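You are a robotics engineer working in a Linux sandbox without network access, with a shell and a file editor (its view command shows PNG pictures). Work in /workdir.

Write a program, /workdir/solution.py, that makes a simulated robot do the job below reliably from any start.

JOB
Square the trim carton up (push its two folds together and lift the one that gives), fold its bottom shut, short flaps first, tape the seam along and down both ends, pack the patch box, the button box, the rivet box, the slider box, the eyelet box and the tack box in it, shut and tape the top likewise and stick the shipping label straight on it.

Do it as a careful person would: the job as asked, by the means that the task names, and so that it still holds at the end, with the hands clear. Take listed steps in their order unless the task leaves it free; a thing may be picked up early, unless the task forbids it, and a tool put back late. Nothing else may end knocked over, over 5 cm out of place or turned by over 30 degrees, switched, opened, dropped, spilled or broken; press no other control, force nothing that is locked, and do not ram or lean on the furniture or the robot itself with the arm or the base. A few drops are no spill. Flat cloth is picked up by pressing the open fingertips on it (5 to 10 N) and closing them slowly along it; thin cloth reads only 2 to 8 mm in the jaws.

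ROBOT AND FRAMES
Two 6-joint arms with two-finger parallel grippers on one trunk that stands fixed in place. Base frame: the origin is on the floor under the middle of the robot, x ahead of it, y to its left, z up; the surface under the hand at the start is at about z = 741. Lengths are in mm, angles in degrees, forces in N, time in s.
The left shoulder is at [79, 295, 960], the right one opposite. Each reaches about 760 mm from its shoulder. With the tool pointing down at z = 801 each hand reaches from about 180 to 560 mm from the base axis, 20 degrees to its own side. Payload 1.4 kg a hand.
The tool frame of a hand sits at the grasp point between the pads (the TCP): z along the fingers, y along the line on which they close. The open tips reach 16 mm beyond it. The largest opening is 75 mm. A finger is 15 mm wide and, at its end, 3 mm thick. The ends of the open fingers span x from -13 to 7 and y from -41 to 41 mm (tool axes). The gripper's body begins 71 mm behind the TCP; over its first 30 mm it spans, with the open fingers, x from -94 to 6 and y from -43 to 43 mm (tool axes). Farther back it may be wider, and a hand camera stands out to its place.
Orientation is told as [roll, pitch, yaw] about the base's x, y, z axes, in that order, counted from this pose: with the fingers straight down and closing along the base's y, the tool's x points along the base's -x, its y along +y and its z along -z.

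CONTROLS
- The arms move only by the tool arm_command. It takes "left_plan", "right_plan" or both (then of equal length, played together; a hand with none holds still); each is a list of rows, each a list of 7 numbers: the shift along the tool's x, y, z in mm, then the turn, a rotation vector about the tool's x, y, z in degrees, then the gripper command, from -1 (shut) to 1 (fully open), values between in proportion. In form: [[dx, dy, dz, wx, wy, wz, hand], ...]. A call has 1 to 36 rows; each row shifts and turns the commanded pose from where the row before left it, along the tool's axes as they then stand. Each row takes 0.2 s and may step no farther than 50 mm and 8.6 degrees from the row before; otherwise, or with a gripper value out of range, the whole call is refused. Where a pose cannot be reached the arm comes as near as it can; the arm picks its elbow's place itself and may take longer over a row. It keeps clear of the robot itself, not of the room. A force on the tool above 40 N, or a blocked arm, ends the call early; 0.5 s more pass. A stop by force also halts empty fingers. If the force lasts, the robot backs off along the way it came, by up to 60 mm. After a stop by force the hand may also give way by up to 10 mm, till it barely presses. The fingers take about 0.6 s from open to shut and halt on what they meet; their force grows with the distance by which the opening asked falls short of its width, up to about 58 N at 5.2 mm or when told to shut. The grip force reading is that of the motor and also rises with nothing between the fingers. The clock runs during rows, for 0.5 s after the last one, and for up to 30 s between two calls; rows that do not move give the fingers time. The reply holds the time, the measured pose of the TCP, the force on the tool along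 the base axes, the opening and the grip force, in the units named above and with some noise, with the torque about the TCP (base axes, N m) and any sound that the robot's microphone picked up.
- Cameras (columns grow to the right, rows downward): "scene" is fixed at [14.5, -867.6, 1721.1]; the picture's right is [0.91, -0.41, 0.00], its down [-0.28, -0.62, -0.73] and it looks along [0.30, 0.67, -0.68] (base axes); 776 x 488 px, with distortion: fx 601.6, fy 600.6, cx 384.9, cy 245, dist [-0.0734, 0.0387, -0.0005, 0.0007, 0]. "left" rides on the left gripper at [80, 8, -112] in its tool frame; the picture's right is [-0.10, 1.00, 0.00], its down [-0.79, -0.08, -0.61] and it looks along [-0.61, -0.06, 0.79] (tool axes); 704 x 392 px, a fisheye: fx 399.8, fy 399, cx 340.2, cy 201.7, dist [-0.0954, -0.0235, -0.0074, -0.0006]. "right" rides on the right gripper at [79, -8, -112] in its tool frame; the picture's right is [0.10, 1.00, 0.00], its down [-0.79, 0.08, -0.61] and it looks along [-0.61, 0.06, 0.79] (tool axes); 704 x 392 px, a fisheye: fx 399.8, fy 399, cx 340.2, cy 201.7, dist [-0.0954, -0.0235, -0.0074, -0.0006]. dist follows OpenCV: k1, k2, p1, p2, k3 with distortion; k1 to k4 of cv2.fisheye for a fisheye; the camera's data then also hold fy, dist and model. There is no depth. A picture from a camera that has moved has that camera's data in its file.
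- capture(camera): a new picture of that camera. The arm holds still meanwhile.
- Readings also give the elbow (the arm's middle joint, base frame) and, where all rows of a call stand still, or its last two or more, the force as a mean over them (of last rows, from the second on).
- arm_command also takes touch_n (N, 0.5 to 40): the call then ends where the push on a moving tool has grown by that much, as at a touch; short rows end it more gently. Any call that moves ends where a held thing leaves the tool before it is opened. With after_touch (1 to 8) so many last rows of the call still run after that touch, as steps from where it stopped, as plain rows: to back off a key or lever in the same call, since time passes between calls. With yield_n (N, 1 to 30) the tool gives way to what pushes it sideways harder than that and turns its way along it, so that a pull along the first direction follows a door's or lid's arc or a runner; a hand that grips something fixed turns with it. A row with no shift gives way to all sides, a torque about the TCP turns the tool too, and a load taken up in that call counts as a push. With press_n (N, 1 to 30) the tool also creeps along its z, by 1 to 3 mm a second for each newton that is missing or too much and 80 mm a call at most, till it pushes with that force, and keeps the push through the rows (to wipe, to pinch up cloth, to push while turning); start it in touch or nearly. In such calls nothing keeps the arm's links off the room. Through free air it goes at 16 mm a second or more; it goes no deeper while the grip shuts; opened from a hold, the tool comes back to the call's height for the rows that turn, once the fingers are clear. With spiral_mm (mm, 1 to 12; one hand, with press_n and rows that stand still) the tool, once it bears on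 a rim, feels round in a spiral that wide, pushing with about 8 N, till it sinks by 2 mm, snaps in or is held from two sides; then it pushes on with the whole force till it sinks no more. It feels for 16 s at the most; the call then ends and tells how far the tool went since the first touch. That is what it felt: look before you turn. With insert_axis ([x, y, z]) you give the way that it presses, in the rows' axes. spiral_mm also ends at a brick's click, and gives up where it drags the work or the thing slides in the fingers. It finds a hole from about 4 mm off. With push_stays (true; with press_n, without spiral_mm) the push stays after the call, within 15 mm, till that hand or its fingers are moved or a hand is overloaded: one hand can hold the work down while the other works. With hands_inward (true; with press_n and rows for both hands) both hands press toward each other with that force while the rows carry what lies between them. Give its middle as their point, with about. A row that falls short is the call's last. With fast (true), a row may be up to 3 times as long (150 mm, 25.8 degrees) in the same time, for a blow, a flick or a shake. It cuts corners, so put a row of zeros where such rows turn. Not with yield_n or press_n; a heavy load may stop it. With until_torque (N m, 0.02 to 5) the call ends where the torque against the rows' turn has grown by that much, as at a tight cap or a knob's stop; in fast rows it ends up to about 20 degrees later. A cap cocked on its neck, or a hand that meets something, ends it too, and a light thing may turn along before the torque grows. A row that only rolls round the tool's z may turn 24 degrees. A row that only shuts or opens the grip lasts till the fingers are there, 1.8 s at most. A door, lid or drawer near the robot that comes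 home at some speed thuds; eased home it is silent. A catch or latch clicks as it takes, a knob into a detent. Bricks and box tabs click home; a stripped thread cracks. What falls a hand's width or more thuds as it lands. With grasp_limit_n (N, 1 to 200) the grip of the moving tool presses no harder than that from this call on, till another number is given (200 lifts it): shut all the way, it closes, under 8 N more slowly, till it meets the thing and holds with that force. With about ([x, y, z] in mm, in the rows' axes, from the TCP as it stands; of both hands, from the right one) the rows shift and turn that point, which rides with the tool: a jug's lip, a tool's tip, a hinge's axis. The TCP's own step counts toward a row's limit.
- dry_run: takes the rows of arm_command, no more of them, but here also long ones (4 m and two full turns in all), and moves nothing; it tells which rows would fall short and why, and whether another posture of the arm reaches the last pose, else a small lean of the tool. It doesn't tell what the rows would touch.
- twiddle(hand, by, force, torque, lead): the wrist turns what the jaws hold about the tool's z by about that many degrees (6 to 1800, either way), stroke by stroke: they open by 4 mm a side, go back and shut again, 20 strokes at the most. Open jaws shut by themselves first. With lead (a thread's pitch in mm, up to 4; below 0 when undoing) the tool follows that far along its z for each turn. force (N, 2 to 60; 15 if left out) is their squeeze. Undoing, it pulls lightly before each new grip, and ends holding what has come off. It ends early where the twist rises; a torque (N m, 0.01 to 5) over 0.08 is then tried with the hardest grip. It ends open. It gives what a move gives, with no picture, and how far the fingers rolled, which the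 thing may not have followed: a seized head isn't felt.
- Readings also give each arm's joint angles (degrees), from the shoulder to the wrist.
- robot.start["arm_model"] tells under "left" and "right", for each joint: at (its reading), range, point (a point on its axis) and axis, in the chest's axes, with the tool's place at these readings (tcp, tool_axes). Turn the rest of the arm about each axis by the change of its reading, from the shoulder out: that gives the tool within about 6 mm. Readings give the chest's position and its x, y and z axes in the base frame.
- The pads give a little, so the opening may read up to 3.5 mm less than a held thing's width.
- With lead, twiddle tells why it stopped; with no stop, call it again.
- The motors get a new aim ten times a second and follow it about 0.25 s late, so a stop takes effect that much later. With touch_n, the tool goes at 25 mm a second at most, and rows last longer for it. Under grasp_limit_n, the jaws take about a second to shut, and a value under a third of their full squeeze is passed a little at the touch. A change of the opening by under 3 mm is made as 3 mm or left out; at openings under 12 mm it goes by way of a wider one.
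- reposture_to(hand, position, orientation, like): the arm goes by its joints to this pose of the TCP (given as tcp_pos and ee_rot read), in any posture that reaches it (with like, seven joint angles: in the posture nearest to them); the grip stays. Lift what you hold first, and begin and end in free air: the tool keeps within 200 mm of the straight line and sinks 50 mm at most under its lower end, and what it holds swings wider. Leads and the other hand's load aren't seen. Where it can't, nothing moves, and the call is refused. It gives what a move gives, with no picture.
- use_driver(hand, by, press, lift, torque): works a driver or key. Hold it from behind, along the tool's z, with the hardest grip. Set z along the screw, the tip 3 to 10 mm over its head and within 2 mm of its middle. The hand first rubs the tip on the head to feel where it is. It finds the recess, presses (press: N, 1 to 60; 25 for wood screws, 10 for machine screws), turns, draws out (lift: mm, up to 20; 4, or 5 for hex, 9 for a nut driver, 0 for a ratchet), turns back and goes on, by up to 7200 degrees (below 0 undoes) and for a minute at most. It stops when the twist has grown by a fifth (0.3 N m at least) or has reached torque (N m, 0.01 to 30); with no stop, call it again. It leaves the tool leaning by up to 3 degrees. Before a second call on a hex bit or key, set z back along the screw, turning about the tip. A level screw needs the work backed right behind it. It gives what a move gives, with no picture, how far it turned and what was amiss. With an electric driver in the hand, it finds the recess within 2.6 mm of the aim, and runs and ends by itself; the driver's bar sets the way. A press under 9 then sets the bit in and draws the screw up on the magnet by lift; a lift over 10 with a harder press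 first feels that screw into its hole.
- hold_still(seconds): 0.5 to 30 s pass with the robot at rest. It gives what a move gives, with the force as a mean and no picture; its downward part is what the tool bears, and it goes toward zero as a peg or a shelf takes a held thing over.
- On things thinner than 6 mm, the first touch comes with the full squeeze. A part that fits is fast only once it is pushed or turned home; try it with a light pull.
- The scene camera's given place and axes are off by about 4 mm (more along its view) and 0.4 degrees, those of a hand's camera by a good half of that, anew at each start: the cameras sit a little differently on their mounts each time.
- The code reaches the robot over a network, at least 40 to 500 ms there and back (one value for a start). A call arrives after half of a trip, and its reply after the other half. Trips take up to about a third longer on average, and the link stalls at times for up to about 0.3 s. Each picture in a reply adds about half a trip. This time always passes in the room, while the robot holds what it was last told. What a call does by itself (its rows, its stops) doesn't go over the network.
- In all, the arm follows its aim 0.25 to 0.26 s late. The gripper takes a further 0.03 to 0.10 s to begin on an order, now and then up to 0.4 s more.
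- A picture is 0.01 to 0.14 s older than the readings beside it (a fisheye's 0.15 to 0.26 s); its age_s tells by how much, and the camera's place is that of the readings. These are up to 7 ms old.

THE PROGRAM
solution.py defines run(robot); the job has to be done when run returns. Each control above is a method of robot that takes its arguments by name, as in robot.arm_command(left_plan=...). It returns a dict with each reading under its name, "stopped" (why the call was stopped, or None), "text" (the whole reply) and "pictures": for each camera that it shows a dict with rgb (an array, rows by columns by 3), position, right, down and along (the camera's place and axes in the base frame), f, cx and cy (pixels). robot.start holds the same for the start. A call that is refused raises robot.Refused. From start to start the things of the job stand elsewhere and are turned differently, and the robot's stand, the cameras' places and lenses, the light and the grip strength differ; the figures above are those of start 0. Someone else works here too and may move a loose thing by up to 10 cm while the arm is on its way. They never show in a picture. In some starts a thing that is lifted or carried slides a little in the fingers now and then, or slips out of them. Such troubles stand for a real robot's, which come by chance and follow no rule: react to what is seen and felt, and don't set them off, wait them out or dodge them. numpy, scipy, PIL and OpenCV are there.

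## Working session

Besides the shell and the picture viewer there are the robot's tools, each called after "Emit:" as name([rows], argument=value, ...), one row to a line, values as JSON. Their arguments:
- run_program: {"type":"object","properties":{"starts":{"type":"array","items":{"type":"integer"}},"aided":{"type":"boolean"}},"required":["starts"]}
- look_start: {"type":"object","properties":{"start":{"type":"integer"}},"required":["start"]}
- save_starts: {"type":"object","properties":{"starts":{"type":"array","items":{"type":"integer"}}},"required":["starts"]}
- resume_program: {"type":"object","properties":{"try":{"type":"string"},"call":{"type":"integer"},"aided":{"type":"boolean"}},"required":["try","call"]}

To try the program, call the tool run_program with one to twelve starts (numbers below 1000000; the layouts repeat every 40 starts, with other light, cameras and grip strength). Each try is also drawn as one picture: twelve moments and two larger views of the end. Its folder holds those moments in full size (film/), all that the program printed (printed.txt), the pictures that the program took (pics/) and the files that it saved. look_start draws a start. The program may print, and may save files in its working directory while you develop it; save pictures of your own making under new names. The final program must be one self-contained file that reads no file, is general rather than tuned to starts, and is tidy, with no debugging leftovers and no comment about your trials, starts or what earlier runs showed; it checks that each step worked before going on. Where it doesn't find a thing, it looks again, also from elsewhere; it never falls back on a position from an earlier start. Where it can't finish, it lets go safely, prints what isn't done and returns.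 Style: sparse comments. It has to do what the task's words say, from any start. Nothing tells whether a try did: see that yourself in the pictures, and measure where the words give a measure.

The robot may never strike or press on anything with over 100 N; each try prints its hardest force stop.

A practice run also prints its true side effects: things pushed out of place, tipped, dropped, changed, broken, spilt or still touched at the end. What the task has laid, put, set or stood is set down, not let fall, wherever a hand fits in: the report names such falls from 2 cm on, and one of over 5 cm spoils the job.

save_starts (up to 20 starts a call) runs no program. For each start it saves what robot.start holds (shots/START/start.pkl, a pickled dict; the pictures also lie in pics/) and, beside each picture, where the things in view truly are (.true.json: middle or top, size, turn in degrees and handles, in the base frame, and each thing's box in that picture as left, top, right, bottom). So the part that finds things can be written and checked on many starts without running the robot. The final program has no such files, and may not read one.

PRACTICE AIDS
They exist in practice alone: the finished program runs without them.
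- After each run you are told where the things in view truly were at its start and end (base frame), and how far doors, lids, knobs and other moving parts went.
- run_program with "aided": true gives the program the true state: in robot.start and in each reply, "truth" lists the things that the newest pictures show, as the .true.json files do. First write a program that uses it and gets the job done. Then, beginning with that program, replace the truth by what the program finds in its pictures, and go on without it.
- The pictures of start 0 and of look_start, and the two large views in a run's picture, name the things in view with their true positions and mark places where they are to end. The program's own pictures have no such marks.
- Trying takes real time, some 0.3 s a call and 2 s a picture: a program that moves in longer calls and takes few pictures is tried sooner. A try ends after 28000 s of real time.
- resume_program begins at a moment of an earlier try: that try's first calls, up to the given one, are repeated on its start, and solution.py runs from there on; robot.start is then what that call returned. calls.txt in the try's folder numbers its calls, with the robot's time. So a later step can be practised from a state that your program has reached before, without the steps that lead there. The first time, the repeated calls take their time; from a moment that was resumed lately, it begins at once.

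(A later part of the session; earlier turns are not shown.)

View /workdir/tmp/m.png

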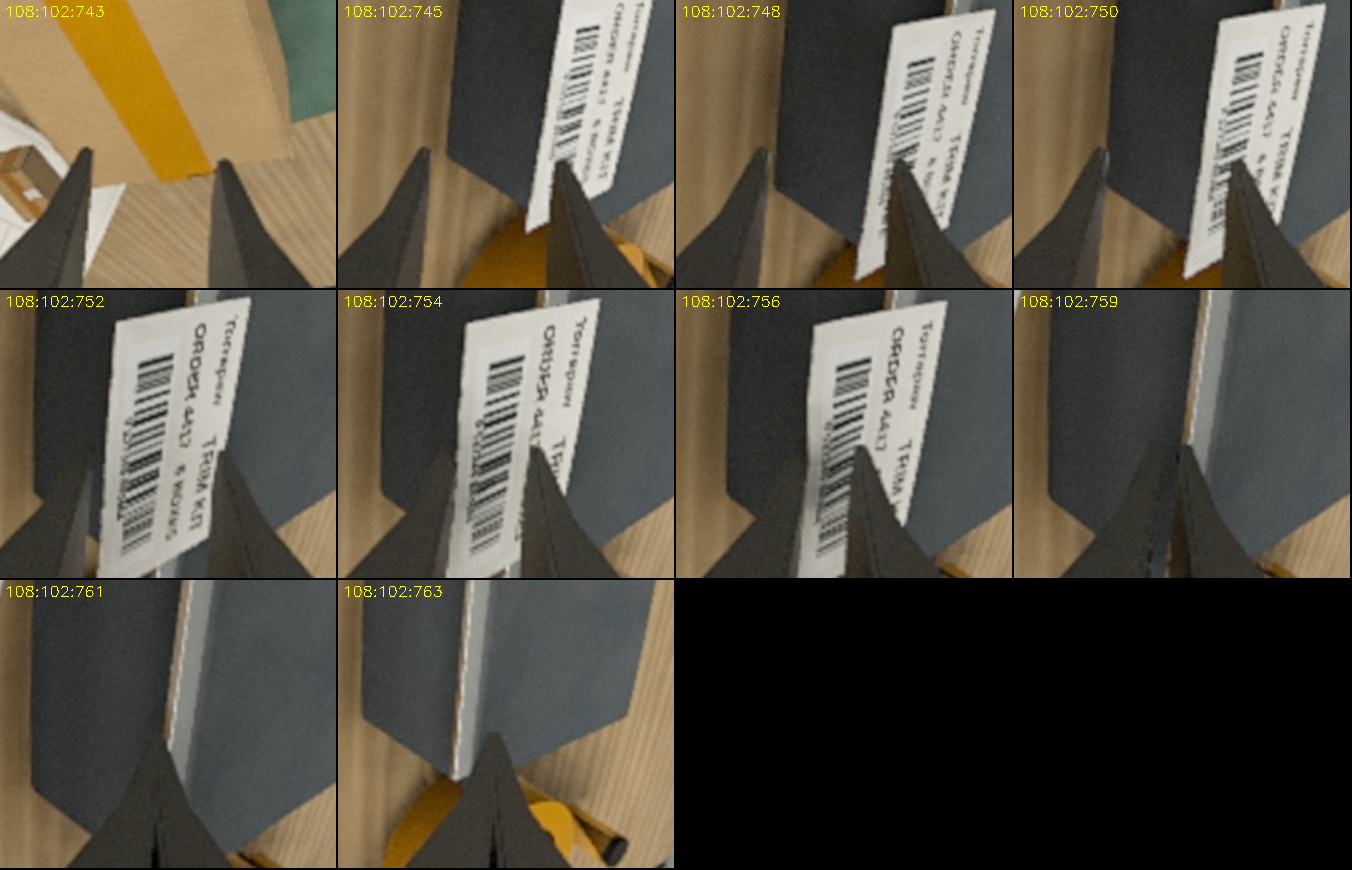

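```bash
cd /workdir && python3 tmp/vc.py label 107:102:744 107:102:777 107:102:760 107:120:$(grep -m1 "label (" runs/107_start120/log.txt | cut -d' ' -f1 | tr -d '#'); grep -h "label (" runs/{088,090,092,094,096,101,107}_start*/log.txt | awk '{print $3,$4,$5,$6}' | sort | uniq -c | sort -k3,3 | awk '{printf "%s%s %s %s; ", $2,$3,$4,$5}'; cd tmp; python3 l1.py 2>&1 | cut -c1-110
```

```text
(-10,25) 644,-555,812 -140; (-20,25) 643,-555,812 -139; (0,25) 449,-406,815 180; (0,25) 450,-415,819 -180; (0,25) 485,-466,816 -177; (0,25) 500,-459,819 176; (0,25) 516,-414,816 -175; (0,25) 518,-462,819 180; (0,25) 530,-415,816 -173; (0,25) 530,-513,815 -171; (0,25) 540,-353,814 177; (0,25) 566,-272,815 177; (0,25) 580,-399,817 -167; (0,25) 582,-310,814 -173; (0,25) 592,-414,813 -173; (0,25) 610,-307,812 -170; (0,25) 613,-336,814 157; (0,25) 644,-462,812 -155; (10,25) 570,-298,812 156; (0,46) 445,-309,816 -179; (0,46) 447,-308,815 -179; (0,46) 448,-306,813 179; (0,46) 449,-306,813 -180; (0,46) 449,-306,813 180; (0,46) 450,-306,812 178; (0,46) 450,-306,813 180; (0,46) NONE sup; (442, -306) 180
   25    0  -10  -18  -13   -1    8   16 ('-14,37,177,-99,77,84', [(16, 'fixed0-wrist@224,-347,902')])
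   32    3   -1   -3   -1    3   10   19 ('-13,17,175,-69,79,83', [(36, 'fixed0-wrist@235,-347,921')])
   39    5    3    1    3    8   14   21 ('-12,4,170,-44,81,82', [(49, 'fixed0-arm12@88,-312,961')])
   46    9    9    8    9   13   20   17 ('-11,-1,164,-26,82,82', [(49, 'fixed0-arm12@88,-312,961')])
(420, -290) 180
   25  -18 -200 -201 -200  -13    1   10 ('-10,48,-178,-115,81,86', [(-1, 'fixed0-wrist@202,-331,902')])
   32  -15   -4 -200 -201   -2    4   13 ('-9,17,-180,-75,82,85', [(20, 'fixed0-wrist@213,-331,921')])
   39  -11    0   -2   -1    2    8   17 ('-8,-1,175,-45,84,85', [(42, 'fixed0-wrist@225,-331,939')])
   46   -5    7    4    4    7   13   17 ('-8,-7,169,-25,85,85', [(49, 'fixed0-arm12@88,-311,961')])
(420, -270) 160
   25  -68  -48  -24   -4 -201 -200  -39 ('30,29,178,-81,134,117', [(-1, 'fixed0-wrist@201,-234,902')])
   32  -59  -36  -15   -1 -201 -200  -13 ('27,10,175,-53,128,119', [(19, 'fixed0-wrist@211,-237,921')])
   39  -51  -32  -15   -1   -3   -5   -3 ('24,-1,171,-31,122,121', [(39, 'carton2-cam@300,-130,911')])
   46  -45  -29  -14   -2    2    0    0 ('20,-6,165,-15,117,121', [(49, 'fixed0-arm12@87,-301,961')])
(430, -320) 200
   25 -201  -16    1    9   20   23   20 ('-36,25,164,-58,41,57', [(25, 'fixed0-cam@232,-296,883')])
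   32 -201   -3    3   12   23   27   24 ('-34,15,161,-39,47,54', [(36, 'fixed0-cam@239,-293,898')])
   39   -2    1    7   16   26   24   21 ('-31,9,157,-23,53,52', [(49, 'fixed0-arm12@86,-319,961')])
   46    2    6   12   21   23   20   17 ('-29,6,152,-11,59,51', [(49, 'fixed0-arm12@86,-318,961')])
(449, -405) 182
   25  -16  -10    1   10   18   27   21 ('-42,28,163,-68,51,68', [(28, 'fixed0-wrist@232,-453,902')])
   32    0    1    6   13   22   27   24 ('-40,18,160,-48,56,65', [(45, 'fixed0-wrist@243,-453,921')])
   39    4    6   10   17   26   24   21 ('-38,11,156,-31,60,62', [(49, 'fixed0-arm12@84,-320,961')])
   46    9   11   16   22   23   20   17 ('-36,8,151,-16,65,61', [(49, 'fixed0-arm12@85,-320,961')])
(450, -465) 180
   25   -9    0   11   19   29   25   20 ('-51,28,154,-56,46,63', [(43, 'fixed0-arm2@193,-460,946')])
   32    4    8   14   22   30   27   24 ('-49,21,151,-38,50,59', [(49, 'fixed0-arm12@82,-323,961')])
   39    8   12   18   26   27   24   21 ('-47,17,147,-23,56,56', [(49, 'fixed0-arm12@82,-323,961')])
   46   13   17   23   27   23   20   17 ('-45,14,142,-11,61,55', [(49, 'fixed0-arm12@83,-322,961')])
(643, -555) 219
   25   30   32   17  -99  -99  -99  -99 False
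   32   27   29    4  -99  -99  -99  -99 False
   39   23   25  -99  -99  -99  -99  -99 False
   46   20   22  -99  -99  -99  -99  -99 False
(690, -560) 219
   25   30   23  -99  -99  -99  -99  -99 False
   32   27   16  -99  -99  -99  -99  -99 False
   39   23    4  -99  -99  -99  -99  -99 False
   46   20  -99  -99  -99  -99  -99  -99 False
(690, -560) 150
   25   17   21   24   26   28   29   28 ('-23,50,105,-40,96,93', [(49, 'fixed0-arm12@87,-316,961')])
   32   14   19   23   25   27   27   24 ('-23,48,100,-26,96,93', [(49, 'fixed0-arm12@87,-316,961')])
   39   13   18   22   25   27   24   21 ('-24,47,94,-12,95,94', [(49, 'fixed0-arm12@87,-316,961')])
   46   11   17   21   24   23   20   17 ('-24,48,86,2,94,94', [(49, 'fixed0-arm12@87,-316,961')])
(567, -272) 179
   25  -68  -48   -4   16   18   22   28 ('0,33,150,-68,91,90', [(36, 'carton6-cam@390,-179,883')])
   32  -52  -26   12   26   29   27   24 ('0,26,147,-51,91,90', [(45, 'carton3-cam@398,-179,898')])
   39  -38   -7   24   28   27   24   21 ('0,22,142,-35,91,91', [(49, 'fixed0-arm12@89,-308,961')])
   46  -23   10   23   26   23   20   17 ('0,20,136,-20,91,91', [(49, 'fixed0-arm12@89,-308,961')])
(480, -250) 150
   25  -68  -56  -30  -15   -3   -4  -16 ('33,25,155,-44,144,130', [(2, 'carton6-cam@371,-83,883')])
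   32  -62  -51  -31  -14   -3    4    1 ('31,18,153,-28,138,134', [(17, 'carton6-cam@378,-87,898')])
   39  -64  -46  -30  -16   -6    1    7 ('29,13,149,-15,132,136', [(30, 'carton6-cam@386,-91,911')])
   46  -56  -42  -29  -17   -7    0    5 ('26,11,145,-4,125,137', [(43, 'carton4-cam@396,-97,924')])
```

View /workdir/tmp/m.png

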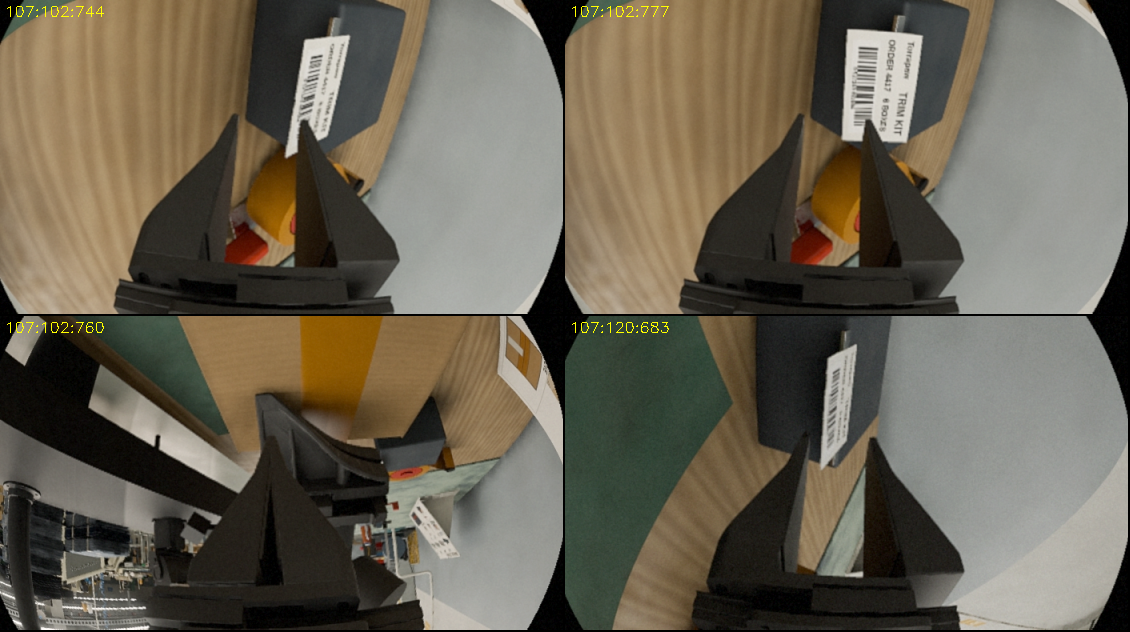

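```bash
cd /workdir && W=170 ./lg.sh 096 22 "== 18" | head -24; ls -d runs/09[7-9]* runs/10[0-6]*; for r in runs/09[7-9]_start22 runs/10[0-6]_start102 runs/100_*; do echo $r; grep -E "label|STOP|TROUBLE" $r/log.txt | head -8 | cut -c1-170; done; grep -n "def ease" -A40 src/b_arms.py
```

```text
== 18 put the tape gun back: call 671, t=1295 (real 24)
#671 clamp [24. 18.] ((-1, 50), (-1, -25))
#674 carry | l 484,24,819 F -7,-5,3 | r 359,-116,813 F 7,8,1
#675 carry | l 506,36,817 F -8,-7,-2 | r 354,-75,811 F 9,8,-3
#679 watch C 427,-22,794 yaw 34 up 0,0,100 sh 93 fl 90,95,90,97|90,105,90,106 e -1,1,1 0.0 sh 0 fl 0,1,0,2 sup 41,0,71
#679 clamp [26. 21.] ((-1, 5), (-1, 25))
#682 carry | l 395,112,817 F 1,-7,4 | r 448,-140,813 F -2,8,3
#683 carry | l 453,127,813 F -2,-10,-2 | r 397,-127,808 F 6,14,-7
#687 watch C 419,-2,794 yaw -14 up 0,0,100 sh 94 fl 90,95,90,97|90,105,90,106 e -1,-2,1 0.4 sh 2 fl 0,1,0,2 sup 34,0,85
#690 label 441,-307,816 -179 e 1,1,1 0.8 tilt 0 sup 44,99,45
#706 label NONE sup 3,-55,88
#715 label 380,16,846 -93 e -1,1,0 1.6 tilt 0 sup 41,100,100
== 19 lay the label on: call 715, t=1386 (real 123)
#717 label 379,15,846 -93 e 0,0,0 2.3 tilt 0 sup 41,100,100
#731 label 380,16,846 -93 e -1,1,0 1.6 tilt 0 sup 41,100,100
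#734 watch C 418,-4,794 yaw -14 up 0,0,100 sh 95 fl 90,95,90,97|90,105,90,106 e -2,-3,1 0.5 sh 3 fl 0,1,0,2 sup 31,-6,83
#734 TROUBLE the label does not lie straight on the carton press_label:2284
#737 watch C 419,-2,794 yaw -14 up 0,0,100 sh 94 fl 90,95,90,97|90,105,90,106 e -1,-2,1 0.3 sh 2 fl 0,1,0,2 sup 31,-7,85
#739 label 380,15,846 -93 e 0,1,0 1.6 tilt 0 sup 44,100,100
#752 label 380,15,846 -93 e 0,1,0 1.6 tilt 0 sup 44,100,100
#755 watch C 418,-2,794 yaw -14 up 0,0,100 sh 94 fl 90,95,90,97|90,105,90,106 e -2,-1,1 0.4 sh 2 fl 0,1,0,2 sup 31,-7,85
#755 TROUBLE the label does not lie straight on the carton press_label:2284
#758 watch C 418,-3,794 yaw -14 up 0,0,100 sh 95 fl 90,95,90,97|90,105,90,106 e -2,-2,1 0.4 sh 3 fl 0,1,0,2 sup 31,-7,84
#760 label 380,15,846 -93 e -1,1,0 1.7 tilt 0 sup 45,100,100
runs/097_start22
runs/098_start22
runs/099_start21
runs/100_start21
runs/101_start100
runs/101_start101
runs/101_start102
runs/101_start109
runs/101_start82
runs/101_start88
runs/101_start89
runs/101_start92
runs/101_start96
runs/101_start99
runs/102_start102
runs/103_start102
runs/104_start109
runs/105_start109
runs/106_start109
runs/097_start22
#692 label 439,-307,817 180 e 3,1,2 -0.5 tilt 0 sup 44,99,45
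#721 label 381,10,846 -106 e 10,2,-10 -7.9 tilt 16 sup 20,96,97
#738 label 384,18,846 -102 e -1,0,0 1.1 tilt 0 sup 44,100,100
== 19 lay the label on: call 738, t=1390 (real 108)
runs/098_start22
#692 label (0, 46) 446,-308,814 -179 e -4,2,-1 0.7 tilt 0 sup 36,94,51
#721 label 375,12,846 -104 e 0,0,-4 0.8 tilt 3 sup 23,86,98
#738 label 376,12,846 -104 e -1,1,0 1.5 tilt 0 sup 41,100,100
== 19 lay the label on: call 738, t=1391 (real 102)
runs/101_start102
     label 446,-306,815 -180 e -4,0,0 0.4 tilt 0
#315 TROUBLE the tape does not hold along the seam and down both ends tape:1942
#473 TROUBLE an arm was stopped pack:2196>pick:2012>grasp:2001>reach:424>go:413>play:393
#750 TROUBLE the tape does not hold along the seam and down both ends tape:1942
#853 label (0, 46) 447,-308,815 -179 e -5,2,0 1.0 tilt 0 sup 39,95,44
#869 label 377,13,846 -101 e 0,-1,-3 1.8 tilt 0 sup 36,87,97
#878 label 377,11,846 -101 e 1,-1,0 1.8 tilt 0 sup 43,100,100
== 19 lay the label on: call 878, t=1716 (real 94)
runs/102_start102
runs/103_start102
runs/100_start21
124:    def ease(self, s, poses, floor=-99):
125-        """The least room, in the joints and around the arm, along a row of poses; gives up at floor."""
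126-        qs = [self.kin[s].rough(*pose[:2]) for pose in poses]
127-        least = min(-99 if q is None else min(self.kin[s].margin(q), q[2] - 22) for q in qs)
128-        for q in qs:
129-            if least > floor:
130-                least = min(least, 2 * self.clearance({OTHER[s]: PARK, s: q}, [s]))
131-        return least
132-
133-    def easiest(self, s, options, enough=99):
134-        """Of (choice, poses) pairs, the room and the choice of the first with enough room, else of the one with most."""
135-        best = -99, None
136-        for choice, poses in options:
137-            room = self.ease(s, poses, best[0]) if best[0] < enough else -99
138-            if room > best[0]:
139-                best = room, choice
140-        return best
141-
142-    def lever(self, s, q, point):
143-        _, R, J = self.kin[s].jac(q)
144-        return J[:3] + np.cross(J[3:].T, R @ point).T
145-
146-    def force(self, s, point):
147-        """The force that the hand exerts at a point of the tool, from how far the joints lag."""
148-        q = self.true(s, self.motors(s, self.reading(s)))
149-        torque = STIFFNESS * np.radians(self.aim(s) - q)
150-        return np.linalg.lstsq(self.lever(s, q, point).T / FRICTION[:, None], torque / FRICTION, rcond=None)[0]
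151-
152-    def bend(self, s, pose, force, point):
153-        """The command that brings the soft arm to a pose while it exerts a force there."""
154-        q = self.solve(s, pose[0], pose[1])
155-        if q is None:
156-            raise Failed("a pose is out of reach")
157-        kin = self.kin[s]
158-        q = np.clip(q + np.degrees(self.lever(s, q, point).T @ force / STIFFNESS), kin.lim[:, 0] + 1, kin.lim[:, 1] - 1)
159-        return (*kin.chain(q)[:2], *pose[2:])
160-
161-    def play(self, paths, **options):
162-        """Sends one row for each pose."""
163-        orders = {s: [] for s in paths}
164-        for s, path in paths.items():
```

```bash
cd /workdir && cut -c1-150 runs/097_start22/log.txt | head -30; cd tmp; cat st.py; cat > l2.py <<'EOF'
from st import *
job=jobat('107_start102',741); a=job.arms
a.grip['right']=opening(28)
print(a.kin['right'].lim)
for pos,yaw in (((442,-306),180),((425,-290),180),((430,-270),160),((430,-320),200),((480,-250),150)):
    label=(V(*pos,815),rz(yaw)); a.room['feeder']=feeder_blocks(label)[:1]; a.room['gun']=[]
    print(pos,yaw)
    for side in (0,10,20):
      for pitch in (18,25,32,39):
        way=[label_grip(label, side, pitch, off, up) for off, up in ((45, 10), (25, 0), (18,0), (0, 0), (6, 14), (30, 50), (0,50))]
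        q=a.kin['right'].rough(*way[2]); q2=a.kin['right'].rough(*way[3])
        print('  ',side,pitch,*['%4d'%a.ease('right',[w]) for w in way], q is not None and (I(q), nearest(a,'right',q,top=1)), I(q2))
EOF
python3 l2.py
```

```text
#689 tip 296,-142,1048 pitch 65 head 51 w 28.2 ('442,-306,815', 'in hand', '131,-217,196', -90.0, 0, [815.0, 816.0])
#691 tip 392,-315,826 pitch 25 head 30 w 28.2 ('442,-306,815', 'in hand', '-17,10,48', -90.0, 0, [815.0, 816.0])
#692 label 439,-307,817 180 e 3,1,2 -0.5 tilt 0 sup 44,99,45
#694 tip 403,-315,816 pitch 25 head 30 w 28.2 ('442,-306,815', 'in hand', '-12,15,35', -90.0, 0, [815.0, 816.0])
#696 tip 405,-317,817 pitch 25 head 30 w 28.2 ('442,-306,815', 'in hand', '-9,14,35', -90.0, 0, [815.0, 816.0])
#698 tip 431,-317,818 pitch 25 head 29 w 28.2 ('442,-306,815', 'in hand', '4,3,15', -90.0, 0, [815.0, 816.0])
#700 tip 430,-315,816 pitch 25 head 30 w 28.2 ('442,-306,815', 'in hand', '2,6,14', -90.0, 0, [815.0, 816.0])
#702 tip 429,-315,815 pitch 26 head 30 w 16.2 ('442,-306,816', 'in hand', '1,8,14', -90.0, 0, [815.0, 816.0])
#704 tip 429,-315,815 pitch 26 head 30 w 10.2 ('442,-306,818', 'in hand', '1,10,13', -90.0, 0, [815.0, 821.0])
#706 tip 429,-315,815 pitch 26 head 30 w 4.5 ('442,-306,819', 'in hand', '1,11,13', -90.0, 0, [815.0, 823.0])
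#708 tip 430,-316,816 pitch 25 head 30 w 0.3 ('442,-305,819', 'in hand', '4,9,13', -86.0, 20, [807.0, 830.0])
#710 tip 403,-316,866 pitch 25 head 29 w 0.3 ('414,-306,864', 'in hand', '3,5,14', -86.0, 13, [852.0, 876.0])
#712 tip 388,2,899 pitch 35 head 105 w 0.3 ('382,20,892', 'in hand', '2,5,19', -8.0, 23, [873.0, 911.0])
#714 tip 392,6,877 pitch 35 head 104 w 0.3 ('387,22,870', 'in hand', '1,4,18', -8.0, 24, [851.0, 889.0])
#716 tip 390,6,874 pitch 35 head 105 w 0.3 ('384,22,866', 'in hand', '1,4,18', -8.0, 24, [847.0, 885.0])
#718 tip 389,2,855 pitch 35 head 105 w 0.3 ('382,20,857', 'in hand', '2,13,15', -8.0, 16, [846.0, 868.0])
#720 tip 389,2,855 pitch 35 head 105 w 0.3 ('382,20,857', 'in hand', '2,13,15', -8.0, 16, [846.0, 868.0])
#721 label 381,10,846 -106 e 10,2,-10 -7.9 tilt 16 sup 20,96,97
#723 tip 389,2,855 pitch 35 head 105 w 0.3 ('382,20,857', 'in hand', '2,13,15', -8.0, 16, [846.0, 868.0])
#725 tip 389,2,855 pitch 35 head 105 w 0.3 ('382,20,857', 'in hand', '2,13,15', -8.0, 16, [846.0, 868.0])
#727 tip 389,1,855 pitch 35 head 105 w 0.3 ('383,20,857', 'in hand', '1,13,15', -8.0, 16, [846.0, 867.0])
#729 tip 388,0,851 pitch 36 head 105 w 6.3 ('383,19,853', 'in hand', '0,13,15', -13.0, 0, [846.0, 861.0])
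#731 tip 380,-28,851 pitch 35 head 105 w 6.3 ('384,17,847', 'in hand', '-15,22,37', -13.0, 0, [845.0, 849.0])
#733 tip 369,-59,899 pitch 36 head 106 w 6.3 ('384,17,847', 'in hand', '-36,-1,87', -13.0, 0, [846.0, 848.0])
#735 tip 369,-59,899 pitch 36 head 106 w 6.3 ('384,17,847', 'in hand', '-35,-1,87', -13.0, 0, [846.0, 848.0])
#737 tip 369,-59,899 pitch 36 head 106 w 6.3 ('384,17,847', 'in hand', '-35,-1,87', -13.0, 0, [846.0, 848.0])
#738 label 384,18,846 -102 e -1,0,0 1.1 tilt 0 sup 44,100,100
== 19 lay the label on: call 738, t=1390 (real 108)
from lib import *
import base64
def states(run): return {x['n']:x for x in map(json.loads,open('/workdir/runs/%s/state.txt'%run))}
class R_: pass
def jobat(run,n):
    x=states(run)[n]; r=R_(); r.start=pickle.load(open('/workdir/shots/0/start.pkl','rb')); r.start.update(x['last']); job=Job(r); a=job.arms
    fixed={k:a.room[k] for k in ('fixed','table')}
    d,a.error,a.weight,a.load,a.room,a.slack,a.holds,a.gain=pickle.loads(base64.b64decode(x['job'])); a.room.update(fixed)
    for k,(cls,v) in d.items():
        if cls: o=object.__new__(globals()[cls]); o.__dict__.update(v); v=o
        setattr(job,k,v)
    a.sent={s:(np.array(v[0]),np.array(v[1])) for s,v in x['cmd'].items()}; a.grip=x['grip']; a.correct(a.error); return job
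def nearest(a,s,q,groups=None,top=3):
    P,r=a.spheres(s,q); n=len(P); nl=len(a.load[s]); nf=n-15-nl-17; out=[]
    lab=lambda k:"finger" if k<nf else "body" if k<nf+12 else "wrist" if k<nf+14 else "cam" if k<nf+17 else "load" if k<n-15 else "arm%d"%(k-n+15)
    for g,B in a.room.items():
        if groups and g not in groups: continue
        for j,(c,T,h) in enumerate(B):
            d=(np.linalg.norm(np.maximum(np.abs((P-c)@T)-h,0),axis=1)-r)[:-2]; k=d.argmin(); out.append((int(d[k]),'%s%d-%s@%s'%(g,j,lab(k),I(P[k]))))
    return sorted(out)[:top]
[[-146.5  170.5]
 [ -86.1  115.9]
 [   4.   173. ]
 [ -84.9   87.1]
 [   1.2  173.2]
 [-112.9  119.1]]
(442, -306) 180
   0 18  -41  -34  -32  -24  -21  -12   -3 ('-13,55,169,-116,78,86', [(-16, 'fixed0-arm2@173,-332,895')]) -11,51,166,-109,79,86
   0 25  -13  -10   -8   -2    1   -1    5 ('-12,39,170,-93,79,85', [(14, 'fixed0-arm2@184,-333,924')]) -11,37,166,-88,80,85
   0 32   -1    3    4    8    7    3   10 ('-11,23,168,-69,80,84', [(29, 'feeder0-finger@421,-299,830')]) -10,24,164,-66,81,84
   0 39    3    7    8   12   12    9   16 ('-11,13,164,-47,82,83', [(27, 'feeder0-finger@423,-299,829')]) -10,15,160,-46,82,84
   10 18  -26  -30  -25  -15  -12   -3    2 ('-22,51,166,-106,59,82', [(-12, 'fixed0-arm2@187,-355,894')]) -20,49,162,-101,61,83
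   10 25   -1   -1    0    4    8    3    9 ('-21,37,166,-84,61,80', [(17, 'fixed0-arm2@198,-358,923')]) -19,36,162,-80,63,81
   10 32    3    7    9   13   11    7   14 ('-20,25,164,-63,63,78', [(27, 'feeder0-finger@422,-319,829')]) -18,26,160,-60,65,79
   10 39    7   11   13   17   16   13   19 ('-19,16,160,-43,66,77', [(25, 'feeder0-finger@424,-319,828')]) -17,18,156,-42,67,78
   20 18   -9   -8   -7   -4   -1    7   11 ('-28,47,160,-92,44,78', [(1, 'fixed0-arm2@206,-381,895')]) -26,46,156,-89,46,79
   20 25    7   11   12   15   15   10   16 ('-27,36,159,-72,46,75', [(28, 'feeder0-finger@422,-322,829')]) -25,36,156,-70,48,76
   20 32   10   14   15   19   18   14   20 ('-26,27,157,-53,49,72', [(26, 'feeder0-finger@424,-322,828')]) -24,28,153,-51,50,73
   20 39   14   18   19   23   22   19   25 ('-25,21,153,-35,52,70', [(24, 'feeder0-finger@425,-322,827')]) -23,23,150,-35,53,72
(425, -290) 180
   0 18  -56  -45  -41  -33  -30 -200   -9 ('-8,62,173,-127,82,87', [(-16, 'fixed0-arm2@155,-321,894')]) -7,56,170,-118,83,88
   0 25 -201  -20  -16   -9   -4   -5    0 ('-8,43,174,-102,83,87', [(12, 'fixed0-arm2@166,-322,924')]) -7,39,171,-94,84,87
   0 32   -5   -1    0    4    2    0    5 ('-7,23,173,-74,84,86', [(29, 'feeder0-finger@404,-283,830')]) -7,23,169,-70,84,86
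   0 39   -1    2    4    8    7    5   11 ('-7,10,169,-50,85,86', [(27, 'feeder0-finger@406,-283,829')]) -6,13,164,-48,85,86
   10 18  -39  -34  -34  -28  -21  -11   -3 ('-19,56,170,-116,62,84', [(-17, 'fixed0-arm2@168,-342,894')]) -17,52,166,-109,64,84
   10 25  -11   -9   -7   -2    1   -1    4 ('-18,40,171,-93,64,82', [(11, 'fixed0-arm2@179,-344,922')]) -16,38,167,-87,65,82
   10 32   -1    2    4    8    6    3    9 ('-17,25,169,-68,66,80', [(27, 'feeder0-finger@405,-303,829')]) -16,25,165,-65,67,81
   10 39    2    6    8   12   11    9   14 ('-16,14,165,-47,68,79', [(25, 'feeder0-finger@407,-303,828')]) -15,16,161,-45,69,80
   20 18  -19  -30  -25  -11   -8    1    5 ('-26,50,164,-101,45,79', [(-12, 'fixed0-arm2@188,-367,894')]) -24,49,161,-96,47,80
   20 25    2    4    5    8   10    4   10 ('-25,37,165,-79,48,76', [(16, 'fixed0-arm2@199,-370,921')]) -23,37,161,-76,49,77
   20 32    5    9   10   14   12    9   14 ('-24,26,162,-58,50,74', [(26, 'feeder0-finger@407,-306,828')]) -22,27,159,-57,52,75
   20 39    9   12   14   18   17   14   20 ('-23,19,159,-40,53,72', [(24, 'feeder0-finger@408,-306,827')]) -21,21,155,-39,54,74
(430, -270) 160
   0 18  -24  -25  -24  -20  -16   -3    1 ('23,53,171,-109,131,106', [(-9, 'fixed0-arm2@166,-266,901')]) 19,50,168,-105,127,104
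   0 25   -2    0    0    2    2    0    4 ('21,35,171,-84,127,110', [(7, 'carton6-cam@319,-133,873')]) 18,34,168,-82,124,108
   0 32    0    2    3    6    5    3    7 ('19,20,169,-60,122,113', [(18, 'carton6-cam@326,-136,888')]) 16,21,166,-59,120,111
   0 39    0    2    3    6    5    1    6 ('17,10,165,-40,118,115', [(27, 'feeder0-finger@409,-272,829')]) 14,12,162,-40,116,113
   10 18  -49  -43  -40  -38  -30  -20  -10 ('12,62,172,-125,110,100', [(-18, 'fixed0-arm2@156,-289,892')]) 9,57,169,-118,107,99
   10 25  -22  -19  -17  -11   -6   -5    0 ('11,44,174,-102,108,103', [(9, 'fixed0-arm2@167,-290,920')]) 8,41,171,-96,105,102
   10 32   -5   -1    0    3    2    0    4 ('9,26,173,-77,105,105', [(27, 'feeder0-finger@407,-275,829')]) 6,26,169,-73,102,104
   10 39   -1    2    3    7    6    4   10 ('7,13,169,-53,101,107', [(25, 'feeder0-finger@409,-276,828')]) 5,15,166,-52,99,105
   20 18  -58  -51  -51  -51  -35 -201  -16 ('-1,66,171,-130,89,96', [(-25, 'fixed0-arm2@157,-309,885')]) -3,60,168,-121,87,95
   20 25  -35  -28  -24  -17  -13   -6    0 ('-1,50,173,-110,87,98', [(0, 'fixed0-arm2@166,-311,911')]) -3,46,170,-102,85,97
   20 32   -6   -3   -1    3    2   -2    3 ('-2,33,173,-86,85,99', [(24, 'fixed0-arm2@179,-313,935')]) -4,32,169,-81,84,98
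   20 39   -3    1    2    6    5    2    8 ('-3,19,170,-63,83,100', [(24, 'feeder0-finger@409,-279,827')]) -5,20,166,-60,82,100
(430, -320) 200
   0 18    4    0    0    0    3    8   12 ('-32,43,161,-85,41,68', [(4, 'fixed0-arm2@200,-392,906')]) -29,43,158,-85,44,71
   0 25    9   11   12   15   14   11   15 ('-31,31,160,-65,45,63', [(31, 'feeder0-finger@406,-322,831')]) -27,32,158,-65,48,65
   0 32   12   14   15   17   17   15   19 ('-29,21,158,-46,50,59', [(29, 'feeder0-finger@408,-321,830')]) -26,23,155,-46,53,62
   0 39   16   18   19   21   21   20   24 ('-26,15,154,-30,56,57', [(27, 'feeder0-finger@410,-320,829')]) -23,17,151,-30,58,59
   10 18   17   19   20   19   21   18   21 ('-35,39,152,-63,30,59', [(30, 'fixed0-arm2@228,-422,914')]) -32,40,150,-66,32,63
   10 25   20   21   22   24   23   21   24 ('-34,30,151,-44,35,53', [(29, 'feeder0-finger@414,-340,830')]) -31,32,149,-46,37,57
   10 32   23   24   25   27   26   26   29 ('-32,25,148,-28,40,49', [(27, 'feeder0-finger@416,-339,829')]) -29,26,146,-30,42,53
   10 39   26   28   29   27   31   30   34 ('-30,21,144,-14,46,47', [(26, 'feeder0-finger@418,-338,828')]) -27,22,142,-16,47,51
   20 18   17   19   19   21   20   18   21 ('-37,38,141,-35,21,44', [(30, 'feeder0-finger@415,-343,830')]) -34,40,140,-40,23,50
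   20 25   23   24   25   26   26   24   26 ('-35,33,138,-19,26,39', [(28, 'feeder0-finger@417,-342,829')]) -33,35,137,-23,28,44
   20 32   29   30   31   27   31   30   32 ('-34,30,135,-6,32,36', [(26, 'feeder0-finger@418,-341,828')]) -31,31,134,-10,33,41
   20 39   35   36   36   24   37   36   37 ('-32,28,132,4,38,36', [(24, 'feeder0-finger@420,-341,827')]) -30,29,130,1,39,40
(480, -250) 150
   0 18  -26  -46  -46  -46  -18    0    4 ('29,40,154,-71,145,118', [(-23, 'carton6-cam@389,-93,857')]) 26,41,152,-73,142,115
   0 25  -11  -15  -14  -15   -2   -7   -1 ('28,30,153,-52,140,124', [(-7, 'carton4-cam@394,-96,873')]) 25,32,151,-54,138,121
   0 32  -14  -10   -8   -5   -6  -11   -5 ('26,23,150,-35,135,128', [(7, 'carton4-cam@401,-100,888')]) 23,25,148,-37,132,125
   0 39  -16  -12  -11   -8   -9  -13   -8 ('24,19,147,-22,129,131', [(20, 'carton4-cam@410,-105,901')]) 21,20,145,-23,127,127
   10 18  -17  -37  -37  -36   -9    8   10 ('23,46,159,-92,130,109', [(-18, 'carton6-cam@364,-111,862')]) 20,46,157,-90,127,107
   10 25    1   -3   -3   -2    6    3    6 ('22,35,159,-73,126,114', [(-1, 'carton6-cam@370,-114,879')]) 18,35,157,-72,123,112
   10 32   -3    0    0    2    2    0    2 ('20,25,158,-55,122,118', [(14, 'carton6-cam@377,-119,895')]) 16,26,155,-55,119,116
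   10 39   -6   -3   -2    0    0   -3    0 ('17,19,155,-39,117,121', [(25, 'feeder0-finger@458,-252,828')]) 15,20,152,-39,114,119
   20 18  -22  -21  -20  -16  -13   -4    0 ('15,52,162,-105,113,104', [(-2, 'carton6-cam@341,-133,864')]) 12,50,159,-101,110,103
   20 25   -3   -4   -3    0    3    6   11 ('13,41,163,-88,110,108', [(11, 'carton6-cam@347,-136,883')]) 10,40,160,-85,107,107
   20 32    4    6    7    9    8    6    9 ('12,30,162,-71,106,112', [(26, 'feeder0-finger@456,-255,828')]) 9,31,159,-68,104,110
   20 39    1    3    4    6    5    3    6 ('10,22,159,-54,102,114', [(24, 'feeder0-finger@458,-255,827')]) 7,24,156,-53,100,113
```

```bash
cd /workdir/tmp && cat > l3.py <<'EOF'
import json,glob,re
for d in sorted(glob.glob('/workdir/runs/10[17]_start*')):
    L=open(d+'/log.txt').read()
    m=re.search(r'#(\d+) label \(',L)
    if not m: continue
    n=int(m.group(1)); S={}
    for l in open(d+'/state.txt'):
        x=json.loads(l); S[x['n']]=x
    out=[(k-n,S[k]['last']['right_grip_width']) for k in range(n+4,n+18) if k in S and S[k]['last']['right_grip_width']<2]
    emp=sorted(set(x['last']['right_grip_width'] for k,x in S.items() if k<n and x['last']['right_grip_width']<1))
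    print(d[-12:],[w for _,w in out],emp)
EOF
python3 l3.py; cd ..; grep -n "def painted" -A14 src/*.py | cut -d- -f3- ; grep -n "def paint" -A32 src/d_see.py | head -70
```

```text
101_start100 [0.1, 0.1, 0.1, 0.1, 0.1, 0.1, 0.1, 0.1, 0.1, 0.1] [0.0]
101_start101 [0.0, 0.0, 0.0, 0.0, 0.0, 0.0, 0.0, 0.0, 0.0] [0.0, 0.3]
101_start102 [0.0, 0.0, 0.0, 0.0, 0.0, 0.0, 0.0, 0.0, 0.0, 0.0] [0.0]
101_start109 [0.4, 0.4] [0.0]
/101_start82 [0.2, 0.2, 0.2, 0.2, 0.2, 0.2, 0.2, 0.2, 0.2, 0.2, 0.2] [0.0]
/101_start88 [0.3, 0.3, 0.3, 0.3, 0.3, 0.3, 0.3, 0.3, 0.3, 0.3] [0.0]
/101_start89 [0.2, 0.2, 0.2, 0.2, 0.2, 0.2, 0.2, 0.2, 0.2] [0.0]
/101_start92 [0.3, 0.3, 0.3, 0.3, 0.3, 0.3, 0.3, 0.3, 0.3, 0.3, 0.3] [0.0, 0.2]
/101_start96 [0.2, 0.2, 0.2, 0.2, 0.2, 0.2, 0.2, 0.2, 0.2, 0.2, 0.2] [0.0]
/101_start99 [0.0, 0.0, 0.0, 0.0, 0.0, 0.0, 0.0, 0.0, 0.0, 0.0] [0.0]
107_start102 [0.0, 0.0, 0.0, 0.0, 0.0, 0.0, 0.0, 0.0, 0.0] [0.0]
107_start120 [0.2, 0.2, 0.2, 0.2, 0.2, 0.2, 0.2, 0.2, 0.2, 0.2] [0.0]
107_start121 [0.0, 0.0, 0.0, 0.0, 0.0, 0.0, 0.0, 0.0, 0.0, 0.0] [0.0]
107_start123 [0.2, 0.2, 0.2, 0.2, 0.2, 0.2, 0.2, 0.2, 0.2, 0.2, 0.2] [0.0]
107_start124 [0.0, 0.0, 0.0, 0.0, 0.0, 0.0, 0.0, 0.0, 0.0] [0.0]
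107_start125 [0.0, 0.0, 0.0, 0.0, 0.0, 0.0, 0.0, 0.0, 0.0, 0.0] [0.0]
107_start126 [0.0, 0.0, 0.0, 0.0, 0.0, 0.0, 0.0, 0.0, 0.0] [0.0]
107_start127 [0.2, 0.2, 0.2, 0.2, 0.2, 0.2, 0.2, 0.2, 0.2, 0.2] [0.0, 0.5]
107_start130 [0.0, 0.0, 0.0, 0.0, 0.0, 0.0, 0.0, 0.0, 0.0, 0.0] [0.0]
107_start131 [0.0, 0.0, 0.0, 0.0, 0.0, 0.0, 0.0, 0.0, 0.0, 0.0, 0.0] [0.0]
src/d_see.py:286:def painted(views, paint, spots, radius=0):
    """Roughly the share of the pictures that show a paint on the near side of each spot; steep views count most."""
    found, seen = 0, 0.05
    for view in views:
        away = (spots - view.p) * V(1, 1, 0)
        local = np.float32((spots - view.p - radius * away / (np.linalg.norm(away, axis=-1, keepdims=True) + 30)) @ view.R)
        weight = (view.p[2] - spots[..., 2]) ** 2 / (local * local).sum(-1)
        found += weight * np.maximum(evidence(view, 0, local, LAYER[paint]), 0)
        seen += weight * evidence(view, 0, local, LAYER["any"])
    return np.float32(found / seen)


def level_grid(z, step=5):
    return np.stack(np.broadcast_arrays(np.arange(150, 901, step)[:, None], np.arange(-950, 801, step), z), -1)

286:def painted(views, paint, spots, radius=0):
287-    """Roughly the share of the pictures that show a paint on the near side of each spot; steep views count most."""
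288-    found, seen = 0, 0.05
289-    for view in views:
290-        away = (spots - view.p) * V(1, 1, 0)
291-        local = np.float32((spots - view.p - radius * away / (np.linalg.norm(away, axis=-1, keepdims=True) + 30)) @ view.R)
292-        weight = (view.p[2] - spots[..., 2]) ** 2 / (local * local).sum(-1)
293-        found += weight * np.maximum(evidence(view, 0, local, LAYER[paint]), 0)
294-        seen += weight * evidence(view, 0, local, LAYER["any"])
295-    return np.float32(found / seen)
296-
297-
298-def level_grid(z, step=5):
299-    return np.stack(np.broadcast_arrays(np.arange(150, 901, step)[:, None], np.arange(-950, 801, step), z), -1)
300-
301-
302-def blobs(views, paint, z, size, table, count=4, radius=0):
303-    """The likeliest places of a patch of paint, about size across, at a height over the table."""
304-    spots = level_grid(z)
305-    share = painted(views, paint, spots, radius)
306-    heat = (blur(share, size / 18) - 0.8 * blur(share, size / 6)) * table.under(spots, 20)
307-    peaks = np.argwhere((heat == cv2.dilate(heat, np.ones((7, 7)))) & (heat > 0.02))
308-    return [spots[i, j] for i, j in sorted(peaks, key=lambda k: -heat[k[0], k[1]])[:count]]
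309-
310-
311-def search(views, spots, fit, screens=(), possible=bool):
312-    """The best of the shapes that a function fits about some spots; or None."""
313-    fits = []
314-    for spot in spots:
315-        near = showing(views, spot, screens)[:6]
316-        if near:
317-            shape = fit(near, spot).settled(near, (1, 0.5))[1]
318-            edges, paint, share = shape.support(near)
```

```bash
cd /workdir && export OMP_NUM_THREADS=1 && cp -r src old/src_107 && cat > tmp/e.py <<'EOF'
exec(open('/workdir/tmp/ed.py').read())
sub('src/i_label.py','''        def way(how):
            return [label_grip(self.label, *how, off + (how[1] - 25) / 7, up) for off, up in ((45, 10), (25, 0), (0, 0), (6, 14), (30, 50))]
''','''        def way(how):
            side, pitch, steeper = how
            return [label_grip(self.label, side, pitch + steeper * min(off / 45, 1), off, up) for off, up in ((45, 10), (25, 0), (0, 0), (6, 14), (30, 50))]
''')
sub('src/i_label.py','''        slants = itertools.product((0, 10, -10, 20, -20, 30, -30), (25, 32, 39, 46))
        how = arms.easiest("right", [(how, way(how)) for how in slants], 8)[1]
''','''        # Steep fingers would push the label off the feeder instead of bending its edge up.
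        slants = itertools.product((0, 8, -8, 15, -15, 22, -22, 30, -30), (25, 29), (0, 16))
        how = arms.easiest("right", [(how, way(how)) for how in slants], 7)[1]
''')
EOF
python3 tmp/e.py; cd tmp; cat > l2.py <<'EOF'
from st import *
import time
job=jobat('107_start102',741); a=job.arms
a.grip['right']=opening(28)
for pos,yaw in (((442,-306),180),((425,-290),180),((430,-270),160),((430,-320),200),((480,-250),150),((449,-405),182),((567,-272),179),((643,-555),219),((690,-560),219),((500,-280),160),((460,-300),150),((420,-400),160)):
    label=(V(*pos,815),rz(yaw)); a.room['feeder']=feeder_blocks(label)[:1]; a.room['gun']=[]
    def way(how):
        side, pitch, steeper = how
        return [label_grip(label, side, pitch + steeper * min(off / 45, 1), off, up) for off, up in ((45, 10), (25, 0), (0, 0), (6, 14), (30, 50))]
    t=time.time()
    slants = itertools.product((0, 8, -8, 15, -15, 22, -22, 30, -30), (25, 29), (0, 16))
    r,how=a.easiest("right", [(how, way(how)) for how in slants], 7)
    print(pos,yaw,int(r),how,[int(a.ease('right',[w])) for w in way(how)],'%.1fs'%(time.time()-t))
EOF
python3 l2.py; python3 - <<'EOF'
import json,glob
for s in range(30):
    for c in ('scene','right'):
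        try: T=json.load(open('/workdir/shots/%d/pics/000_%s.true.json'%(s,c)))['things']
        except Exception as e: continue
        t=[t for t in T if t['name']=='shipping label']
        if t: print(s,[round(x) for x in t[0]['centre'][:2]],round(t[0]['yaw']+270),end='; '); break
EOF
```

```text
(442, -306) 180 9 (8, 29, 16) [11, 9, 10, 10, 13] 0.0s
(425, -290) 180 8 (15, 29, 16) [10, 8, 9, 9, 12] 0.0s
(430, -270) 160 2 (8, 29, 16) [4, 2, 3, 2, 6] 0.0s
(430, -320) 200 9 (0, 25, 0) [9, 11, 15, 14, 11] 0.0s
(480, -250) 150 3 (22, 29, 0) [4, 3, 7, 10, 7] 0.0s
(449, -405) 182 10 (0, 25, 0) [10, 13, 16, 16, 12] 0.0s
(567, -272) 179 16 (0, 25, 0) [16, 17, 22, 24, 26] 0.0s
(643, -555) 219 32 (-15, 25, 0) [32, 33, 33, 34, 33] 0.0s
(690, -560) 219 29 (-22, 25, 0) [34, 32, 29, 30, 32] 0.0s
(500, -280) 160 9 (0, 29, 0) [9, 11, 13, 12, 10] 0.0s
(460, -300) 150 5 (15, 29, 16) [5, 7, 6, 7, 7] 0.0s
(420, -400) 160 8 (15, 29, 16) [9, 8, 9, 8, 11] 0.0s
0 [613, -339] 157; 1 [567, -272] 179; 2 [538, -352] 176; 3 [643, -463] 207; 4 [528, -514] 190; 5 [582, -309] 187; 6 [523, -462] 182; 7 [516, -414] 185; 8 [450, -415] 180; 9 [571, -299] 154; 10 [529, -416] 188; 11 [449, -405] 182; 12 [498, -456] 176; 13 [558, -303] 174; 14 [450, -465] 180; 15 [540, -513] 190; 16 [483, -465] 182; 17 [671, -459] 152; 18 [516, -362] 188; 19 [580, -399] 193; 20 [609, -307] 189; 21 [588, -416] 187; 22 [442, -306] 180; 23 [540, -406] 181; 24 [486, -451] 175; 25 [547, -315] 187; 26 [568, -332] 156; 27 [522, -450] 177; 28 [500, -415] 180; 29 [643, -555] 219; 
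```

```bash
cd /workdir && export OMP_NUM_THREADS=1 && sed -i 's/    job.take_label()/    job.lay_label()/' t2.py && NOMOCK=1 python3 mk.py t2.py 107_start102 741
```

```text
resume 107_start102 741
```

Emit:
resume_program(try="107_start102", call=741, aided=true)

```text
start 102: the program ran to its end; ended at 1485 s after 49 calls; force stops 0; side effects: none; picture: runs/109_start102/film.png
truly, at the start (base frame, mm): trim carton middle [351.0, 40.0, 743.0], turned -108.0 degrees; patch box middle [509.0, 376.0, 758.0], turned -151.0 degrees; trim carton inside top [309.0, 54.0, 829.0], turned -108.0 degrees; button box middle [219.0, 426.0, 757.0], turned -101.0 degrees; rivet box middle [273.0, 282.0, 755.0], turned -153.0 degrees; slider box middle [375.0, 470.0, 755.0], turned 63.0 degrees; eyelet box middle [475.0, 259.0, 754.0], turned -130.0 degrees; tack box middle [391.0, 335.0, 754.0], turned -129.0 degrees; shipping label middle [442.0, -306.0, 815.0], turned -90.0 degrees; trim carton front bottom flap middle [262.0, 69.0, 743.0], turned to 0.0 degrees (shut 90.0, open 0.0); trim carton left bottom flap middle [276.0, 101.0, 750.0], turned to 0.0 degrees (shut 90.0, open 0.0); trim carton left wall middle [362.0, 74.0, 750.0], turned to 2.0 degrees (shut 90.0, open 0.0); trim carton back bottom flap middle [210.0, -93.0, 753.0], turned to 0.0 degrees (shut 90.0, open 0.0); trim carton back wall middle [299.0, -122.0, 753.0], turned to 178.0 degrees (shut 90.0, open 0.0); trim carton right bottom flap middle [203.0, -128.0, 746.0], turned to -0.0 degrees (shut 90.0, open 0.0); trim carton right wall middle [288.0, -155.0, 746.0], turned to 2.0 degrees (shut 90.0, open 0.0)
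truly, at the end (base frame, mm): trim carton middle [504.0, -19.0, 793.0], turned -105.0 degrees; shipping label middle [376.0, 13.0, 846.0], turned -15.0 degrees; trim carton right top flap middle [398.0, -76.0, 836.0], turned to 95.2 degrees (shut 90.0, open 0.0); trim carton left top flap middle [441.0, 75.0, 837.0], turned to 93.7 degrees (shut 90.0, open 0.0); trim carton back top flap middle [376.0, 7.0, 844.0], turned to 90.3 degrees (shut 90.0, open 0.0); trim carton front top flap middle [462.0, -8.0, 844.0], turned to 90.3 degrees (shut 90.0, open 0.0); trim carton right wall middle [388.0, -118.0, 793.0], turned to 87.7 degrees (shut 90.0, open 0.0); trim carton back wall middle [335.0, 18.0, 793.0], turned to 92.3 degrees (shut 90.0, open 0.0); trim carton left wall middle [450.0, 117.0, 793.0], turned to 87.7 degrees (shut 90.0, open 0.0); trim carton right bottom flap middle [398.0, -76.0, 749.0], turned to 93.2 degrees (shut 90.0, open 0.0); label feeder middle [503.0, -306.0, 777.0], turned -90.0 degrees; carton leaflet middle [735.0, 37.0, 873.0], turned -79.0 degrees
truly, parts that move: trim carton front bottom flap turns from 90 (shut) to 0 (open) degrees: 0 at the start, 0 to 0 on the way, 0 at the end; trim carton left bottom flap turns from 90 (shut) to 0 (open) degrees: 0 at the start, 0 to 0 on the way, 0 at the end; trim carton left wall turns from 90 (shut) to 0 (open) degrees: 2 at the start, 2 to 87.7 on the way, 87.7 at the end; trim carton back bottom flap turns from 90 (shut) to 0 (open) degrees: 0 at the start, 0 to 0 on the way, 0 at the end; trim carton back wall turns from 90 (shut) to 0 (open) degrees: 178 at the start, 92.3 to 178 on the way, 92.3 at the end; trim carton right bottom flap turns from 90 (shut) to 0 (open) degrees: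 -0 at the start, -0 to 93.2 on the way, 93.2 at the end; trim carton right wall turns from 90 (shut) to 0 (open) degrees: 2 at the start, 2 to 87.7 on the way, 87.7 at the end; trim carton right top flap turns from 90 (shut) to 0 (open) degrees: 95.2 at the start, 95.2 to 95.2 on the way, 95.2 at the end
```

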